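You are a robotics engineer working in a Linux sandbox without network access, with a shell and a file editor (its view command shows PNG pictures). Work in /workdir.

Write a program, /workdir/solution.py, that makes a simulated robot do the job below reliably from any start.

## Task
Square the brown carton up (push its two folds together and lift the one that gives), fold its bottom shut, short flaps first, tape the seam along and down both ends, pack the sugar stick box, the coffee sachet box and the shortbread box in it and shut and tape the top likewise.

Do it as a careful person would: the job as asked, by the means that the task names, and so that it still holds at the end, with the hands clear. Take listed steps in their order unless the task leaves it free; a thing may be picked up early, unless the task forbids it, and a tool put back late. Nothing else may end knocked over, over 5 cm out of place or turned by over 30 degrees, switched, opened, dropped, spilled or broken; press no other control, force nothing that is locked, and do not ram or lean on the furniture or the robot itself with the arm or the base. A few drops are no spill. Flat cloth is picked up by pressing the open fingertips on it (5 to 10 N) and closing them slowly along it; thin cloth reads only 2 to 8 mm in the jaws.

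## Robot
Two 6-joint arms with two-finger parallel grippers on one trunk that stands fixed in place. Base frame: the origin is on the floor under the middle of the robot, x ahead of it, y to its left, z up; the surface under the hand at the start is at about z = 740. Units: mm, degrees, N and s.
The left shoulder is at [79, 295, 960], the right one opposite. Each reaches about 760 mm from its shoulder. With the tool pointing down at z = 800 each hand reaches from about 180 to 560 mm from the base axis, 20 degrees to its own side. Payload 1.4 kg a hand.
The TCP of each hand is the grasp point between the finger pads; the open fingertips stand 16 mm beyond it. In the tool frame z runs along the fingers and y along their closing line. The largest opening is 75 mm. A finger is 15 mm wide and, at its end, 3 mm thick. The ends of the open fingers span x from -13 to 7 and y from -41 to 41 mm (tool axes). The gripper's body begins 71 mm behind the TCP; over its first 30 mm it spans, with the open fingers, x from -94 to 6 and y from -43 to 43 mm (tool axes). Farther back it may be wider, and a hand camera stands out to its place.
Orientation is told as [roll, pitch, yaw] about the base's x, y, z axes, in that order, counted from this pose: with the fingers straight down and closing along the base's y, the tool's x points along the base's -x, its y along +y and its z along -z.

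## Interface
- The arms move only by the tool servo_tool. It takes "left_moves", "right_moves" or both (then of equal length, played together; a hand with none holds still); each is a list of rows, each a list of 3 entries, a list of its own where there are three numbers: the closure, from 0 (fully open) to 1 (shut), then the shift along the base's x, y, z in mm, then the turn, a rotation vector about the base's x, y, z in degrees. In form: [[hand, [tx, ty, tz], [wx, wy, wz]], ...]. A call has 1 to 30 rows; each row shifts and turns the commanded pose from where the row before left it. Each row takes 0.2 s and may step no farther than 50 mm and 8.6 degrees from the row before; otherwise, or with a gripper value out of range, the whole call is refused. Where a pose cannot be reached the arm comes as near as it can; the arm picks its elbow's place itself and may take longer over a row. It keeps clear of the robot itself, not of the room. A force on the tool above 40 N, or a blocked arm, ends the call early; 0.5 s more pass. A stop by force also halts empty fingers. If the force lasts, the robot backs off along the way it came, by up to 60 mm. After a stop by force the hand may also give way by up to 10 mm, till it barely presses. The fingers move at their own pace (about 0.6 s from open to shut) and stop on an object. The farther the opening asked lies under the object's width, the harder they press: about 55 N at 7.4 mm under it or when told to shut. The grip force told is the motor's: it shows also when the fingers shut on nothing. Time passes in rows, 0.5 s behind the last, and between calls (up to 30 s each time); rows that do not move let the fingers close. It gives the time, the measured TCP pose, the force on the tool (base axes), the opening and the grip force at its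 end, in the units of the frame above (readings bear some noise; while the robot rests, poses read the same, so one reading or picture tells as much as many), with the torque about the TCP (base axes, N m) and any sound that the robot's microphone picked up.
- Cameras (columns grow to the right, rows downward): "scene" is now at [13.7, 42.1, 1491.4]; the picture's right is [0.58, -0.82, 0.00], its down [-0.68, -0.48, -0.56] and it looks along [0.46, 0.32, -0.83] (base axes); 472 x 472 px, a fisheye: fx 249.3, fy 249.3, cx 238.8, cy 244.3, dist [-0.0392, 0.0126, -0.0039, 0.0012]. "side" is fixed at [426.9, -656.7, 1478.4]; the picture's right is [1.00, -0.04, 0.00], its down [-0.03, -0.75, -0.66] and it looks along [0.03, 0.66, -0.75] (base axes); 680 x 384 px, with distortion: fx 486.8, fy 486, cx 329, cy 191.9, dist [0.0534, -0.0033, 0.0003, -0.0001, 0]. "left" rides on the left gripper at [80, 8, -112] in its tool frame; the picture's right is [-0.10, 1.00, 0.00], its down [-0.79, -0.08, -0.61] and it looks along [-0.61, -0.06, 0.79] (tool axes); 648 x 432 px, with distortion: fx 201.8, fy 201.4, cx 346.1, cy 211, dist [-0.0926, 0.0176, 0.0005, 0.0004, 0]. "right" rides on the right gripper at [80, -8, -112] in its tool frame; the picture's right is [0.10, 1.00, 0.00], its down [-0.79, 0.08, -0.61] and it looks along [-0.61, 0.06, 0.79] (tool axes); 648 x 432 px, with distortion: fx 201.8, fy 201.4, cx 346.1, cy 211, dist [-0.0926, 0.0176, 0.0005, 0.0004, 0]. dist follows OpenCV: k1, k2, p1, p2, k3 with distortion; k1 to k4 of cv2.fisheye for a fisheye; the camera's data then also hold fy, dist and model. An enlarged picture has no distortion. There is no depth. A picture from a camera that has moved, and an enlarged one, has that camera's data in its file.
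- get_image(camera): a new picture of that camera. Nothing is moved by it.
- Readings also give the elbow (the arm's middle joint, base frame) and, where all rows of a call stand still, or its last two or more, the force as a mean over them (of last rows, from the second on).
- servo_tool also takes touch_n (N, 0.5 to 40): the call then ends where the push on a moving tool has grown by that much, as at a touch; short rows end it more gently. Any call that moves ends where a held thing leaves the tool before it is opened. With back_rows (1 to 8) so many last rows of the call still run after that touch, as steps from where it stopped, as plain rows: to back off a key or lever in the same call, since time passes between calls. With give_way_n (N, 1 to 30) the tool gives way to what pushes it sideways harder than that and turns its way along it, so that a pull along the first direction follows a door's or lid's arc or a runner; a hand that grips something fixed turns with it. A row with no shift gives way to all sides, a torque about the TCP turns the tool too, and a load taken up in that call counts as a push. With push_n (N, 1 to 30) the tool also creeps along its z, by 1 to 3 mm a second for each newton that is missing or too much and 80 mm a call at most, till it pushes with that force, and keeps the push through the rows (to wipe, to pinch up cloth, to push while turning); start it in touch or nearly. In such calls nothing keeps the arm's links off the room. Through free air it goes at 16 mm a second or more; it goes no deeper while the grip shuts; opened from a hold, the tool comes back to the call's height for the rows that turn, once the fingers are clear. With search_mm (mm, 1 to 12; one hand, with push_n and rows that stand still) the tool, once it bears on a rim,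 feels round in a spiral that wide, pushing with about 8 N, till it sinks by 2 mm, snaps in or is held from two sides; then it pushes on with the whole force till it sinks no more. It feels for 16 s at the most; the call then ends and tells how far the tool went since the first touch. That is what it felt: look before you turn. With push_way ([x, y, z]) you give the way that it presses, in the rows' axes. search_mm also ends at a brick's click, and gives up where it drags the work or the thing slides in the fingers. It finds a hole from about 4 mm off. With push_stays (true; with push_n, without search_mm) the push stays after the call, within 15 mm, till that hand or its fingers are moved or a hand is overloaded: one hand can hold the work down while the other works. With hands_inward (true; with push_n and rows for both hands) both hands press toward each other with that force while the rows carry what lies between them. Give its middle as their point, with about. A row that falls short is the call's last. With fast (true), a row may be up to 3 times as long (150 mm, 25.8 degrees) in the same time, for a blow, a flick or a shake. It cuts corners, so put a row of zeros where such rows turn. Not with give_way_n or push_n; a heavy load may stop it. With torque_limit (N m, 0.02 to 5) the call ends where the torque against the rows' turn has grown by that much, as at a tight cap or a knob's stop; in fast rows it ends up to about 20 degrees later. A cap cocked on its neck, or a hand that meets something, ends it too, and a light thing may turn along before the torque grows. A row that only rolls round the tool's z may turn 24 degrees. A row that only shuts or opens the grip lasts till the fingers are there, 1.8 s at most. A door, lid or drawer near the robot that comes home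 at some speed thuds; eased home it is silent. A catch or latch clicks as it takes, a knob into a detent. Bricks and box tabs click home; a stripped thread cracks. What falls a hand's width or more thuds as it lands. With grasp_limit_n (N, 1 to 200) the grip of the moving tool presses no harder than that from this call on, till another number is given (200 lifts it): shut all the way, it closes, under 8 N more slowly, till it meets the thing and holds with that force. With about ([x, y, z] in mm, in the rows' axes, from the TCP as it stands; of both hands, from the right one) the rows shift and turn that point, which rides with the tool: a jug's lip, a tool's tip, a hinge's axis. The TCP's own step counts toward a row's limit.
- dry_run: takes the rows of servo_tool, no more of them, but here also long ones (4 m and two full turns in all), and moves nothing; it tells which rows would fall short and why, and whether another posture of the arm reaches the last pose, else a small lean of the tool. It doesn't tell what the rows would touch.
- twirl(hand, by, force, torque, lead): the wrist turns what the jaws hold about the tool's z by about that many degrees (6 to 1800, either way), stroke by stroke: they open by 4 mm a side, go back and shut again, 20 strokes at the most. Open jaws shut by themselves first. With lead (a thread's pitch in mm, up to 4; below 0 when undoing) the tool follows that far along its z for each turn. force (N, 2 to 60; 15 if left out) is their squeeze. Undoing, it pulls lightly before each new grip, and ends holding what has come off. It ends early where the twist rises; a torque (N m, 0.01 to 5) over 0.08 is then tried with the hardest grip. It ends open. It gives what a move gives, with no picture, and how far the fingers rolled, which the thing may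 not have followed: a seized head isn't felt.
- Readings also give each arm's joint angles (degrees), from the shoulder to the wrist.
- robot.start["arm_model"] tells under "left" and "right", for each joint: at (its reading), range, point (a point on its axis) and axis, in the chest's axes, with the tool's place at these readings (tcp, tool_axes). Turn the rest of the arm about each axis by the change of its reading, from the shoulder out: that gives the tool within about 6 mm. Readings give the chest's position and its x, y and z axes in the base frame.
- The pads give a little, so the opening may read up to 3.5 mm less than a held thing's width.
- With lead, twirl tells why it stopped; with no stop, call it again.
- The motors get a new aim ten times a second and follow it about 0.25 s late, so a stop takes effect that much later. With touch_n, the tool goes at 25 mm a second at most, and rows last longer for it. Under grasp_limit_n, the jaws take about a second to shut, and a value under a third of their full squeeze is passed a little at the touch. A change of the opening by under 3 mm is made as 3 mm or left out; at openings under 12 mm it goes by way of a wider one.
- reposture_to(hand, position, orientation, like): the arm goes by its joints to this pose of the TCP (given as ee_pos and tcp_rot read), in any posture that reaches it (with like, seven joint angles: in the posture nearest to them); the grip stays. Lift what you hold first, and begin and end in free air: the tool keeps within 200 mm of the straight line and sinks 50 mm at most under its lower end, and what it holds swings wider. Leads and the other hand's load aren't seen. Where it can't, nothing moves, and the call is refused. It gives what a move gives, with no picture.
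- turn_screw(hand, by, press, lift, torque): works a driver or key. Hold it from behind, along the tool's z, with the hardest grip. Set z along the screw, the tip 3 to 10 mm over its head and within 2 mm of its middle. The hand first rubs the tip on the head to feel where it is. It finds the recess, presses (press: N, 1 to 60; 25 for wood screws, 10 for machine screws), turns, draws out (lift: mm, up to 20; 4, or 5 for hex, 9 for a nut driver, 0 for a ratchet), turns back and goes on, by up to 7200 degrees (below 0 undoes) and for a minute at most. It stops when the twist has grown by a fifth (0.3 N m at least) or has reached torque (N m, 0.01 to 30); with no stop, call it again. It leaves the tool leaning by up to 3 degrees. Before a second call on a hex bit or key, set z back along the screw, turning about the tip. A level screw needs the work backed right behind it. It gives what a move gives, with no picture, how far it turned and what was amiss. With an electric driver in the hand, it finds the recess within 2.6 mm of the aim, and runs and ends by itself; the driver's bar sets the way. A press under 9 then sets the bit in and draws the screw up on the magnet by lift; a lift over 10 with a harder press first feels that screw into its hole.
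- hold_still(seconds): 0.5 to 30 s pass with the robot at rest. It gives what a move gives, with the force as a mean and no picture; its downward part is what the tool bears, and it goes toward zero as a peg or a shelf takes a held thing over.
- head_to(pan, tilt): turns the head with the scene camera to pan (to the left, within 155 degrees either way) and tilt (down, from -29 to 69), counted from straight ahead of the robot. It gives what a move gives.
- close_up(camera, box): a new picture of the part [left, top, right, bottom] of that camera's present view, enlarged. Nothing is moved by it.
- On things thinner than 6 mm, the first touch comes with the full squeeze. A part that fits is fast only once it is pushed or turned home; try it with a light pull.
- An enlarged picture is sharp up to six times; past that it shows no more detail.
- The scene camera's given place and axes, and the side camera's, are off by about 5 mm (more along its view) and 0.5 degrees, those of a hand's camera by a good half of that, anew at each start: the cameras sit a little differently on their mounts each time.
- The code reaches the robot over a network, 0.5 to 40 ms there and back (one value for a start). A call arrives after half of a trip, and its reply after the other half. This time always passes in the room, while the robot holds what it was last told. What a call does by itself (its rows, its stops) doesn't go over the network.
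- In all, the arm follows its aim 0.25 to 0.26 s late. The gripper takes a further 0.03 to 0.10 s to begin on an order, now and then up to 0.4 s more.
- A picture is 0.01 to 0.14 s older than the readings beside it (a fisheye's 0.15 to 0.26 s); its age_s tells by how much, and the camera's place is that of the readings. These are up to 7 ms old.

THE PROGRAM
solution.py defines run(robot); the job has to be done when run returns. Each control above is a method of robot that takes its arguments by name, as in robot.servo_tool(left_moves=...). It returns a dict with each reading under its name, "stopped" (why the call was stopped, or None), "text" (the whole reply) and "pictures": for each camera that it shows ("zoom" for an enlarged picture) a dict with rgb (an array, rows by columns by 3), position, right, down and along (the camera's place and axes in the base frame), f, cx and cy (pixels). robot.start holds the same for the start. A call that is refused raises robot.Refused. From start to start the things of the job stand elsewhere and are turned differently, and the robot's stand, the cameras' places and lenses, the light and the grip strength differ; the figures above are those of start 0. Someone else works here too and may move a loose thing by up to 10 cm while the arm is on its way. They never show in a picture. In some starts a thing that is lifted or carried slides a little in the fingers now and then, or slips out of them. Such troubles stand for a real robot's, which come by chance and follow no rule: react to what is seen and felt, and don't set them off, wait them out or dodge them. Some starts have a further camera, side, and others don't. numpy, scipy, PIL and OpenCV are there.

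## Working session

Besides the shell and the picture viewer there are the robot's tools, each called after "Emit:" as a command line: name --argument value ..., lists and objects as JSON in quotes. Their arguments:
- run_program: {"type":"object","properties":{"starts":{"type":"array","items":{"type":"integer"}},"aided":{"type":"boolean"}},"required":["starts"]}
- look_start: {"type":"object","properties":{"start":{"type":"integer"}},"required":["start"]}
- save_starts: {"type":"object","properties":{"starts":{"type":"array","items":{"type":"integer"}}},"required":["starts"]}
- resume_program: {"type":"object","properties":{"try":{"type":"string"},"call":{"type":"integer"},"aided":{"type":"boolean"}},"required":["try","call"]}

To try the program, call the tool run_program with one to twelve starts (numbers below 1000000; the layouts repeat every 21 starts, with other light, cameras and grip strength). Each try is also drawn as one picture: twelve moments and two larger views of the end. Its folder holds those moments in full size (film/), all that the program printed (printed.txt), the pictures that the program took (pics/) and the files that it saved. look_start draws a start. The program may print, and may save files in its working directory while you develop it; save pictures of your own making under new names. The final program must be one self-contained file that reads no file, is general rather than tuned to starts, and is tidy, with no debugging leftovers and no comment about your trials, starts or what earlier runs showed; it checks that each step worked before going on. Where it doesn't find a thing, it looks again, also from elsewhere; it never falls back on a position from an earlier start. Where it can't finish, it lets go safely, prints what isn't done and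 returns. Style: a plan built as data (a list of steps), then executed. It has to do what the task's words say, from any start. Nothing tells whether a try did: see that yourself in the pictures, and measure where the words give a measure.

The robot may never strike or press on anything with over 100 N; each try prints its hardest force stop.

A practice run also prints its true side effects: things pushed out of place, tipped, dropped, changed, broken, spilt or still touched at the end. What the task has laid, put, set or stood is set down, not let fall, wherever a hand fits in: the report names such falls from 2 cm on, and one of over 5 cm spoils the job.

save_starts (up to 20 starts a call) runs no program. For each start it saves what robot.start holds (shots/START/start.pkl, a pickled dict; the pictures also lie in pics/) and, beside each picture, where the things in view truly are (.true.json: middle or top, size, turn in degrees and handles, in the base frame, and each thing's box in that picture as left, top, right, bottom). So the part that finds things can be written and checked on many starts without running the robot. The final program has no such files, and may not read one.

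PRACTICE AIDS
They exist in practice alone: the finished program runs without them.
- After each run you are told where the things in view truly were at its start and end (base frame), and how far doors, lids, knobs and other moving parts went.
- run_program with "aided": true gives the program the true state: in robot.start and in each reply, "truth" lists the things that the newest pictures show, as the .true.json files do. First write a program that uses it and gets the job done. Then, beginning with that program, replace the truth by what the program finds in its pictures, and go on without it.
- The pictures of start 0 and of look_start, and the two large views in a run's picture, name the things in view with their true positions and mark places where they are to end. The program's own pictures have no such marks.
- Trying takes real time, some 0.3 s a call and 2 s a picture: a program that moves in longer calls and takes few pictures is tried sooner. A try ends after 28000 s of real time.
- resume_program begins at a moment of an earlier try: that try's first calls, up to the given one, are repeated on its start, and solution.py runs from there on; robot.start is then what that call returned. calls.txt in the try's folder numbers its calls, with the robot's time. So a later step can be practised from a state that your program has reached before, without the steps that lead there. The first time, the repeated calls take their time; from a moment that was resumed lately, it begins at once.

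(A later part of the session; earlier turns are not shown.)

```bash
cd /workdir && cat solution.py && cat lab.py
```

```text
import sys; sys.path.insert(0,'/workdir')
from lab import *
def run(robot):
    b=Lab(robot); b.resume('061_start1',108)
    a=A(-68); n=np.cross(Z,a); T=np.array([426,-108,931.]); s=-a; b.nomT=T,a
    b.world=stand(T[:2],-68,dict(lb=88,rb=88,fb=90,bb=90))
    b.call('head_to',pan=-25,tilt=50)
    g=lambda u,z,psi,F=(0,0,0):gunat(T+u*a+z*Z,s,psi,F)
    p,R,_=b.cmd['right']; p2,R2,_=g(200,-40,5)
    b.go(right=[(np.array([400,-440,960.]),rvm(rv(R,R2)*.3)@R,1),(p2,R2,1)],step=25,turn=6); gunlook(b,'beside',('scene','side'),60)
    b.go(right=g(150,-55,5),step=15); gunlook(b,'near')
    b.go(right=[g(132,-55,5),g(132,-55,5,s*4)],step=6); gunlook(b,'touch')
    b.go(right=[g(132,-30,8,s*4),g(132,-5,12,s*4)],step=6); gunlook(b,'up',('scene','side'))
    b.go(right=[g(128,8,15,(s-Z)*3),g(115,12,20,-Z*6),g(70,12,30,-Z*6)],step=6); gunlook(b,'on top',('scene','side'))
    b.go(right=[g(10,12,30,-Z*6)],step=8); gunlook(b,'mid',('scene','side'),60)
import warnings; warnings.simplefilter('ignore')
from bot import *
from srch import ori,touch,rate,best
from geo import carton,check
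def A(y): return np.array([np.cos(np.radians(y)),np.sin(np.radians(y)),0])
def yaw(a): return np.degrees(np.arctan2(a[1],a[0]))
def cs(d): return np.cos(np.radians(d)),np.sin(np.radians(d))
def lerp(x,xs,ys): return [np.interp(x,xs,y) for y in np.array(ys,float).T]
class Lab(Bot):
    def show(s,*a): pass
    def pose3(s):
        g=lambda k:np.array(s.T[k]['centre']); a=unit(g('right wall')-g('left wall')); n=g('back wall')-g('brown carton'); n=unit(n-a*(n@a))
        return (g('right wall')+g('left wall')+g('back wall')+g('brown carton'))/4,np.c_[a,np.cross(n,a),n]
    def st(s,tag):
        C,B=s.pose3(); fl=' '.join(''.join(w[0] for w in k.split()[:-1])+('W' if 'wall' in k else '')+'='+str(round(t['now']))+('' if t['n']==s.n else '?') for k,t in sorted(s.T.items()) if 'now' in t and abs(t['now'])>1.5 and k not in ('back wall','right wall'))
        print(s.n,tag,C.round(),'yaw %.0f'%yaw(B[:,0]),'az %.0f tz %.0f'%(np.degrees(np.arcsin(B[2,0])),np.degrees(np.arcsin(B[2,1]))),fl,*[f'e{h[0]}{(s.pose(h)[0]-s.cmd[h][0]).round()}' for h in H])
def sq(h,C,a,half,mu,tau,sg=1):
    t=np.cross(Z,a); n=a*(1 if h=='left' else -1); x=np.radians(mu); m=-Z*np.cos(x)+t*np.sin(x); k=np.radians(tau)
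    R=frame(n*np.cos(k)+m*np.sin(k),x=m*sg); return at(C-n*half,R),R
def turn(b,c1,y1,zs,d=-1,mu0=45,tau=20,RR=None,F=8):
    C0,B=b.pose3(); y0=yaw(B[:,0]); a=A(y0)
    def P(k,f,off=0):
        C=np.r_[C0[:2]*(1-k)+np.array(c1)*k,np.interp(k,np.linspace(0,1,len(zs)+1),[C0[2],*zs])]; y=y0+(y1-y0)*k; a=A(y)
        p,R=sq('left',C,a,123.5+off,mu0+d*90*k,tau); R2=ori(*RR) if RR else ori(min(y+170,85),55,0)
        return (*ff('left',p,R,a*f),0),(*ff('right',at(C+a*(125+off),R2),R2,-a*f),1)
    def go(L,**k): b.go(left=[l for l,r in L],right=[r for l,r in L],**k)
    l,r=P(0,0,45); b.go(left=[(l[0]+Z*60,l[1],0),l],right=[(b.cmd['right'][0]+a*60,),(r[0]+Z*60,r[1],1),r],step=35,turn=8); b.st('beside')
    go([P(0,0,4),P(0,F)],step=8); b.st('squeezed')
    go([P(k,F) for k in np.linspace(0,.5,7)],step=12,turn=4); b.st('half'); 
    go([P(k,F) for k in np.linspace(.5,1,7)],step=12,turn=4); b.st('turned')
    go([P(1,0),P(1,0,40)],step=8); b.st('let go')
def Bof(y,th):
    a=A(y); return rot(a,-th)@np.c_[a,np.cross(Z,a),Z]
def flapturn(b,c1,y1,sg=1,g=45,th0=30,h0=137,u=-20):
    """lying tube, open flaps toward the robot -> standing with them up"""
    C0,B=b.pose3(); a=B[:,0]*np.sign(B[:,0]@A(-80)); y0=yaw(a); C0[2]=828.5
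    def tool(y,th):
        a,t,n=Bof(y,th).T; c,s=cs(g); return frame(t*c+a*s,y=n)
    G=np.array([u,-112,87.]); B0=Bof(y0,0); E=C0-88.5*Z+h0*B0[:,1]
    def tipped(th): B=Bof(y0,th); return E+B@([0,-h0,88.5]+G)
    R=tool(y0,th0); p=tipped(0)
    b.go(left=[(p-R[:,2]*70+Z*80,R,0),(p-R[:,2]*70,R,0)],step=40,turn=8); b.st('before')
    b.go(left=(p-R[:,1]*20,R,0),step=15); b.st('in')
    b.go(left=[(tipped(th)+Z*(th0-th)*.8,R,0) for th in np.linspace(0,th0,4)],step=15); b.st('hooked')
    b.go(left=[(None,None,.5),(None,None,1)]); b.st('shut'); print(b.r['left_grip_width'])
    Ca=tipped(th0)-Bof(y0,th0)@G; W=[]
    for k in np.linspace(0,1,9)[1:]:
        th=th0+(90-th0)*k; B=Bof(y0+(y1-y0)*k,th); c,s=cs(th); C=Ca*(1-k)+np.r_[c1,0]*k; C[2]=740+h0*s+88.5*c+25*min(1,k*4)
        W.append((C+B@G,tool(y0+(y1-y0)*k,th),1))
    b.go(left=W[:4],step=20,turn=4); b.st('half')
    b.go(left=W[4:],step=20,turn=4); b.st('turned')
    p,R,_=W[-1]; b.go(left=(p-Z*27,R,1),step=8); b.st('down')
    b.go(left=[(None,None,.6),(None,None,.6),(p-Z*27-R[:,2]*70,R,.6)],step=15); b.st('free')
def stand(c,y,fl,zc=877):
    B=Bof(y,90); return carton(np.r_[c,zc]-B[:,2]*88.5,B,90,fl)
def frame2(b):
    C,B=b.pose3(); y=yaw(B[:,0]*np.sign(B[:,0]@A(-70))); a=A(y); return C,y,a,np.cross(Z,a)
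def flapcmd(h,hinge,w,f,r,R,F,off=0,g=1):
    co,si=cs(f); d=Z*co+w*si; m=-w*co+Z*si
    return (*ff(h,touch(h,hinge+r*d+(2+off)*m,-m,R,75*(1-g)),R,-m*F*72/r),g)
def shorts(b,fmax,hold=0,f1=0):
    C,y,a,n=frame2(b); fs=(0,30,60,90,120,150)
    def P(f,F,off=0):
        r,tl,tr=lerp(f,fs,[(50,68,60),(56,55,47),(60,42,37),(60,30,28),(60,22,20),(72,18,20)])
        return flapcmd('left',C-118*a+47*Z,a,f,r,ori(y,tl,0),F,off,0),flapcmd('right',C+118*a+47*Z,-a,f,r,ori(76,tr,0),F,off)
    def go(L,**k): b.go(left=[l for l,r in L],right=[r for l,r in L],**k)
    l,r=P(f1,0,28); go([((l[0]+Z*25-a*20,l[1],0),(b.cmd['right'][0]+a*90-n*30,b.cmd['right'][1],1)),((l[0]+Z*25-a*20,l[1],0),(r[0]+a*30-Z*10-n*30,r[1],1)),(l,r)],step=35,turn=8); b.st('beside')
    go([P(f1,0,5),P(f1+5,1.5)],step=10); b.st('5'); go([P(f1+15,4)],step=10); b.st('15')
    for f0 in range(60,fmax,30): go([P(f0-10,4.5),P(f0,4.5)],step=10); b.st(f0)
    go([P(fmax-10,4.5),P(fmax,4.5)],step=10); b.st(fmax)
    if hold: b.call('hold_still',seconds=hold)
    go([P(f,0,4) for f in (*np.linspace(fmax,70,4),50)]+[P(30,0,30)],step=12); b.st('released')
def longs(b,hold=0):
    C,y,a,n=frame2(b)
    def P(f,F,off=0):
        r=np.interp(f,(0,30,60,90),(62,62,58,50))
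        return flapcmd('left',C+86*n+51*Z,-n,f,r,ori(y-22,55,-45),F,off),flapcmd('right',C-86*n+51*Z,n,f,r,ori(y+90,50,0),F,off)
    def go(L,**k): b.go(left=[l for l,r in L],right=[r for l,r in L],**k)
    l,r=P(0,0,35); go([((l[0]+Z*50-a*60,l[1],1),(r[0]+a*160-n*10,r[1],1)),((l[0]+Z*40,l[1],1),(r[0],r[1],1)),(l,r)],step=35,turn=8); b.st('beside')
    go([P(0,0,5),P(15,5)],step=10); b.st('15')
    for f0 in (30,60,90): go([P(f0-15,6),P(f0,6)],step=10); b.st(f0)
    if hold: b.call('hold_still',seconds=hold)
    go([P(f,0,4) for f in (80,60,45)]+[P(30,0,30)],step=12); b.st('released')
def grippose(hinge,w,e,g,f,r=62):
    co,si=cs(f); d=Z*co+w*si; c,s=cs(g); R=frame(-d*c+e*s,x=-e*c-d*s); return hinge+r*d,R
def prebend(b,sg,fmax=50,h='right',g=30):
    C,y,a,n=frame2(b); Hh=C+sg*121*a+47*Z
    P=lambda f:grippose(Hh,-sg*a,n,g,f)
    p,R=P(0); b.go(**{h:[(p-R[:,2]*60,R,.3),(p,R,.3)]},step=35,turn=8); b.go(**{h:[(p,R,.7),(p,R,1)]}); b.st('gripped')
    b.go(**{h:[(*P(f),1) for f in np.linspace(0,fmax,6)]},turn=5); b.st('bent')
    p,R=P(fmax); b.call('hold_still',seconds=3); p2,R2=P(fmax*.6)
    b.go(**{h:[(p2,R2,1),(p2,R2,.6),(p2,R2,.6),(p2-R2[:,2]*60,R2,.6)]},turn=8); b.st('left it')
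def wedge(a,pitch,lean,yw=0):
    n=np.cross(Z,a)
    return rot(a,pitch)@rot(n,lean)@rot(Z,yw)@frame(-Z,x=a)
def base(C,a,u,g,f=0,r=62):
    n=np.cross(Z,a); co,si=cs(f); d=Z*co-n*si; c,s=cs(g)
    return C+86*n+51*Z+r*d+u*a, frame(-d*c+a*s,y=n*co+Z*si)
OUT=np.array([[x,y,z] for z in np.linspace(16,-40,29) for k in [(16-z)/81] for x in (-8-86*k,7-k) for y in (-3-6*k,3+6*k)])
def press(h,hinge,w,f,r,R,F,off=0,g=1):
    """shut fingers against a flap folded f degrees, tip r from its hinge"""
    co,si=cs(f); d=Z*co+w*si; m=-w*co+Z*si
    p=at(hinge+r*d,R); P=p+OUT@R.T-hinge; on=P@d<86
    p=p+m*(3.5+off-(P[on]@m).min()); i=np.argmin(P[on]@m); rr=(P[on]@d)[i]
    return (*ff(h,p,R,-m*F*72/rr,o=OUT[on][i]),g)
def shortX(b,sg,C,a,fmax=150,hold=15,back=True,no=0):
    n=np.cross(Z,a); fs=(0,30,60,90,120,150)
    def P(f,F,off=0):
        r,pi,le=lerp(f,fs,[(68,20,24),(66,20,24),(62,14,24),(62,10,24),(64,6,24),(70,0,24)] if sg>0 else [(66,10,30),(64,10,30),(62,10,30),(62,10,28),(64,6,24),(70,0,24)])
        return press('right',C+sg*116.5*a+47*Z+no*n*(1-f/200),-sg*a,f,r,wedge(a,pi,le),F,off)
    p,R,_=P(0,0,25); R2=wedge(a,25,35); top=p+Z*50
    b.go(right=[(top,R2,1),(p,R,1)],step=35,turn=8); b.st('beside')
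    b.go(right=[P(0,0,4),P(5,1.5),P(15,4.5),P(30,4.5)],step=8); b.st(30)
    for f0 in range(60,fmax,30): b.go(right=[P(f0-20,4.5),P(f0-10,4.5),P(f0,4.5)],step=10); b.st(f0)
    b.go(right=[P(fmax-20,4.5),P(fmax-10,4.5),P(fmax,4.5)],step=10); b.st(fmax)
    if hold: b.call('hold_still',seconds=hold); b.st('held')
    if back: b.go(right=[P(f,0,4) for f in np.linspace(fmax,fmax*.55,5)]+[P(fmax*.5,0,20)],step=12); b.st('released')
def wedgeL(a,pitch,lean,yw=0):
    n=np.cross(Z,a)
    return rot(a,pitch)@rot(n,-lean)@rot(Z,yw)@frame(-Z,x=-a)
def leftshort(C,a,f,F,off=0):
    r,pi,le=lerp(f,(0,30,60,90,120,150),[(62,0,55),(62,0,55),(62,0,45),(62,0,35),(64,0,26),(70,0,24)])
    return press('left',C-116.5*a+47*Z,a,f,r,wedgeL(a,pi,le),F,off)
def rightshort(C,a,f,F,off=0):
    r,pi,le,yw=lerp(f,(0,30,60,90),[(64,20,50,-30),(64,20,50,-30),(62,15,45,-20),(62,15,45,-20)])
    return press('right',C+116.5*a+47*Z-10*np.cross(Z,a),-a,f,r,wedge(a,pi,le,yw),F,off)
def gapLR(L,Rr):
    from scipy.spatial import cKDTree
    from geo import hand
    A_=hand('left',*L[:2]); B_=hand('right',*Rr[:2]); fat=lambda k:16 if k in('wrist','fore') else 0
    return min((round(cKDTree(P).query(Q)[0].min()-fat(k)-fat(m)),k,m) for k,P in A_.items() for m,Q in B_.items())
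def shortR(C,a,sg,f,F,off=0):
    n=np.cross(Z,a)
    r,pi,le,no,yw=lerp(f,(0,30,60,90,120,150),[(66,35,28,48,-28),(64,32,28,48,-25),(62,28,28,42,-20),(62,18,28,25,-15),(64,9,24,10,-10),(70,2,24,0,-5)] if sg>0 else [(66,20,26,-10,0),(64,16,28,-10,0),(62,10,28,-10,0),(62,3,30,-10,0),(64,2,24,-10,0),(70,2,24,-8,0)])
    return press('right',C+sg*116.5*a+47*Z+no*n,-sg*a,f,r,wedge(a,pi,le,yw),F,off)
def rbase(C,a,u,g,f=0,r=62):
    n=np.cross(Z,a); co,si=cs(f); d=Z*co-n*si; c,s=cs(g)
    return C+86*n+51*Z+r*d+u*a, frame(-d*c-a*s,y=-(n*co+Z*si))
def shortL(C,a,f,F,off=0):
    n=np.cross(Z,a)
    r,pi,le,no,yw=lerp(f,(0,30,60,90,120,150),[(64,20,45,20,15),(64,20,45,20,15),(62,15,38,20,10),(62,10,30,15,5),(64,5,24,5,0),(70,2,24,0,0)])
    return press('left',C-116.5*a+47*Z+no*n,a,f,r,wedgeL(a,pi,le,yw),F,off)
def frontL(C,a,f,F,off=0):
    n=np.cross(Z,a); r,tl=lerp(f,(0,30,60,90),[(66,50),(64,50),(60,45),(55,38)])
    return press('left',C-82.5*n+51*Z-55*a,n,f,r,ori(yaw(n)-25,tl,0),F,off)
def backR(C,a,f,F,off=0):
    n=np.cross(Z,a); r,tl=lerp(f,(0,30,60,90),[(66,35),(64,35),(60,32),(55,28)])
    return press('right',C+82.5*n+51*Z+60*a,-n,f,r,ori(yaw(n)+15,tl,0),F,off)
def holdL(T,a,u,F,off=0,lean=50):
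    R=wedgeL(a,0,lean); return (*ff('left',at(T+u*a+Z*(5+off),R),R,-Z*F),0)
GP=np.array([-45,-19,0.]); ROL=np.array([141.5,-50.5,0.]); RGO=rot(Y,-15)@frame(-Z,x=X); RGN=rot(Y,-40)@frame(-Z,x=-X)
def gunR(s,psi):
    c,si=cs(psi); u=-Z*c-s*si; v=-s*c+Z*si
    return np.c_[u,v,np.cross(u,v)]
def gunff(p,R,F=(0,0,0),RG=RGO):
    G=R@RG.T; W=4*Z; M=np.cross(G@(np.array([30,0,-3])-GP)/1000,W)+np.cross(G@(ROL-GP)/1000,F)
    return (*ff('right',p,R,W+F,(0,0,0),M),1)
def gunat(P,s,psi,F=(0,0,0)):
    G=gunR(s,psi); return gunff(P+G@(GP-ROL),G@RGO,np.asarray(F,float))
def roller(b):
    p,R=b.pose('right'); G=R@RGO.T; return p+G@(ROL-GP),G
def lgrip(C,a,side,u,g,f=0,r=62):
    n=np.cross(Z,a); co,si=cs(f); d=Z*co-side*n*si; c,s=cs(g)
    return C+side*85*n+51*Z+r*d+u*a, frame(-d*c+a*s,y=n*co+side*Z*si)
def frontR(C,a,f,F,off=0):
    n=np.cross(Z,a)
    return press('right',C-82.5*n+51*Z+60*a,n,f,56,ori(yaw(n)+25,42,0),F,off)
def backL(C,a,f,F,off=0,u=-75):
    n=np.cross(Z,a); co,si=cs(f); r=np.interp(f,(30,90),(60,44)); R=wedgeL(a,0,52); m=n*co+Z*si
    Q=C+82.5*n+51*Z+u*a+r*(Z*co-n*si)+m*(6+off)
    return (*ff('left',at(Q,R,(0,38,14)),R,-m*F*72/r),0)
def gunlook(b,tag='',cams=('scene',),half=45):
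    P,G=roller(b); T,a=b.nomT; n=np.cross(Z,a)
    for c in cams:
        b.pic(c); b.zoom(c,P,half)
    t=b.T.get('red tape gun',{}); b.st(f"{tag} roller(u,n,z)={np.array([(P-T)@a,(P-T)@n,(P-T)[2]])} psi={np.degrees(np.arctan2(G[:,0]@a,-G[2,0])):.0f} F{b.F('right')}")
    print('    ',[(k,{q:v for q,v in t.items() if q not in('handles','name','size','box')}) for k,t in b.T.items() if 'tape' in k and t['n']>=b.n-2])
```

Emit:
resume_program --try "061_start1" --call 108 --aided true

```text
start 1: the program ran to its end; ended at 375 s after 27 calls; force stops 0; side effects: order carton back bottom is still touched; order carton front bottom is still touched; picture: runs/062_start1/film.png
truly, at the start (base frame, mm): brown carton middle [471.0, -60.0, 742.0], turned -88.0 degrees; sugar stick box middle [330.0, 179.0, 758.0], turned 31.0 degrees; brown carton inside top [427.0, -62.0, 828.0], turned -88.0 degrees; coffee sachet box middle [462.0, 197.0, 760.0], turned -97.0 degrees; shortbread box middle [582.0, 190.0, 757.0], turned 12.0 degrees; brown carton left bottom flap middle [380.0, -29.0, 749.0], turned to 0.0 degrees (shut 90.0, open 0.0); brown carton front bottom flap middle [377.0, -64.0, 742.0], turned to 0.0 degrees (shut 90.0, open 0.0); brown carton back bottom flap middle [384.0, -234.0, 752.0], turned to 0.0 degrees (shut 90.0, open 0.0); brown carton left wall middle [470.0, -25.0, 749.0], turned to 2.0 degrees (shut 90.0, open 0.0); brown carton right bottom flap middle [390.0, -269.0, 745.0], turned to -0.0 degrees (shut 90.0, open 0.0); brown carton back wall middle [478.0, -230.0, 752.0], turned to 178.0 degrees (shut 90.0, open 0.0); brown carton left top flap middle [559.0, -21.0, 749.0], turned to 0.0 degrees (shut 90.0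, open 0.0); brown carton right wall middle [480.0, -265.0, 745.0], turned to 2.0 degrees (shut 90.0, open 0.0); brown carton front top flap middle [565.0, -56.0, 742.0], turned to 0.0 degrees (shut 90.0, open 0.0); brown carton back top flap middle [572.0, -226.0, 752.0], turned to 0.0 degrees (shut 90.0, open 0.0); brown carton right top flap middle [570.0, -261.0, 745.0], turned to -0.0 degrees (shut 90.0, open 0.0)
truly, at the end (base frame, mm): brown carton middle [348.0, -138.0, 876.0], turned -68.0 degrees; sugar stick box middle [330.0, 179.0, 758.0], turned 31.0 degrees; brown carton inside top [428.0, -105.0, 921.0], turned -68.0 degrees; coffee sachet box middle [462.0, 198.0, 760.0], turned -96.0 degrees; shortbread box middle [582.0, 190.0, 757.0], turned 12.0 degrees; brown carton left bottom flap middle [398.0, -35.0, 921.0], turned to 92.7 degrees (shut 90.0, open 0.0); brown carton back bottom flap middle [476.0, -91.0, 949.0], turned to 59.6 degrees (shut 90.0, open 0.0); brown carton front bottom flap middle [386.0, -122.0, 941.0], turned to 71.2 degrees (shut 90.0, open 0.0); brown carton left wall middle [383.0, 5.0, 876.0], turned to 88.1 degrees (shut 90.0, open 0.0); brown carton back wall middle [511.0, -77.0, 876.0], turned to 91.9 degrees (shut 90.0, open 0.0); brown carton right bottom flap middle [460.0, -180.0, 924.0], turned to 89.0 degrees (shut 90.0, open 0.0); brown carton left top flap middle [383.0, 5.0, 787.0], turned to -0.0 degrees (shut 90.0, open 0.0); brown carton right wall middle [476.0, -220.0, 876.0], turned to 88.1 degrees (shut 90.0, open 0.0); brown carton back top flap middle [510.0, -77.0, 783.0], turned to 0.5 degrees (shut 90.0, open 0.0); brown carton front top flap middle [350.0, -137.0, 783.0], turned to 2.5 degrees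 (shut 90.0, open 0.0); brown carton right top flap middle [475.0, -220.0, 787.0], turned to 0.0 degrees (shut 90.0, open 0.0)
truly, parts that move: brown carton left bottom flap turns from 90 (shut) to 0 (open) degrees: 0 at the start, 0 to 92.9 on the way, 92.7 at the end; brown carton front bottom flap turns from 90 (shut) to 0 (open) degrees: 0 at the start, -2.4 to 90.4 on the way, 71.2 at the end; brown carton back bottom flap turns from 90 (shut) to 0 (open) degrees: 0 at the start, -3.3 to 85.1 on the way, 59.6 at the end; brown carton left wall turns from 90 (shut) to 0 (open) degrees: 2 at the start, 2 to 91.2 on the way, 88.1 at the end; brown carton right bottom flap turns from 90 (shut) to 0 (open) degrees: -0 at the start, -0 to 91 on the way, 89 at the end; brown carton back wall turns from 90 (shut) to 0 (open) degrees: 178 at the start, 88.8 to 178 on the way, 91.9 at the end; brown carton left top flap turns from 90 (shut) to 0 (open) degrees: 0 at the start, 0 to 0 on the way, -0 at the end; brown carton right wall turns from 90 (shut) to 0 (open) degrees: 2 at the start, 2 to 91.2 on the way, 88.1 at the end
114 beside roller(u,n,z)=[391.1 161.5 129.9] psi=73 F[-2.5  0.9 -2.7] [ 430. -108.  876.] yaw -68 az 0 tz -90 bb=60 fb=71 ft=2 lb=93 lW=88 rb=89 el[ 55. -51.  92.] er[ 58. -17.  23.]
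     [('red tape gun', {'centre': [581.0, -460.0, 769.0], 'yaw': 25.0, 'tilt': 0, 'foot_top_z': [740.0, 798.0], 'n': 114})]
117 near roller(u,n,z)=[342.7 164.6 114.2] psi=72 F[ 1.2 -2.4 -4.4] [ 430. -108.  876.] yaw -68 az 0 tz -90 bb=60 fb=71 ft=2 lb=93 lW=88 rb=89 el[ 55. -51.  92.] er[ 61. -19.  23.]
     [('red tape gun', {'centre': [581.0, -460.0, 769.0], 'yaw': 25.0, 'tilt': 0, 'foot_top_z': [740.0, 798.0], 'n': 117})]
120 touch roller(u,n,z)=[280.3 170.9  89.1] psi=64 F[ 8.2 -1.6 -4. ] [ 430. -108.  876.] yaw -68 az 0 tz -90 bb=60 fb=71 ft=2 lb=93 lW=88 rb=89 el[ 55. -51.  92.] er[ 60. -18.  23.]
     [('red tape gun', {'centre': [581.0, -460.0, 769.0], 'yaw': 25.0, 'tilt': 0, 'foot_top_z': [740.0, 798.0], 'n': 120})]
125 up roller(u,n,z)=[267.9 170.6 156.6] psi=71 F[-5.5 -1.  -2.5] [ 430. -108.  876.] yaw -68 az 0 tz -90 bb=60 fb=71 ft=2 lb=93 lW=88 rb=89 el[ 55. -51.  92.] er[ 60. -18.  21.]
     []
130 on top roller(u,n,z)=[197.6 147.5 167.9] psi=89 F[-0.3 -1.3  0.2] [ 430. -108.  876.] yaw -68 az 0 tz -90 bb=60 fb=71 ft=2 lb=93 lW=88 rb=89 el[ 55. -51.  92.] er[ 59. -17.  25.]
     []
135 mid roller(u,n,z)=[136.8 147.5 172.4] psi=90 F[-1.6 -2.2 -1.1] [ 430. -108.  876.] yaw -68 az 0 tz -90 bb=60 fb=71 ft=2 lb=93 lW=88 rb=89 el[ 55. -51.  92.] er[ 58. -18.  26.]
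     []
```

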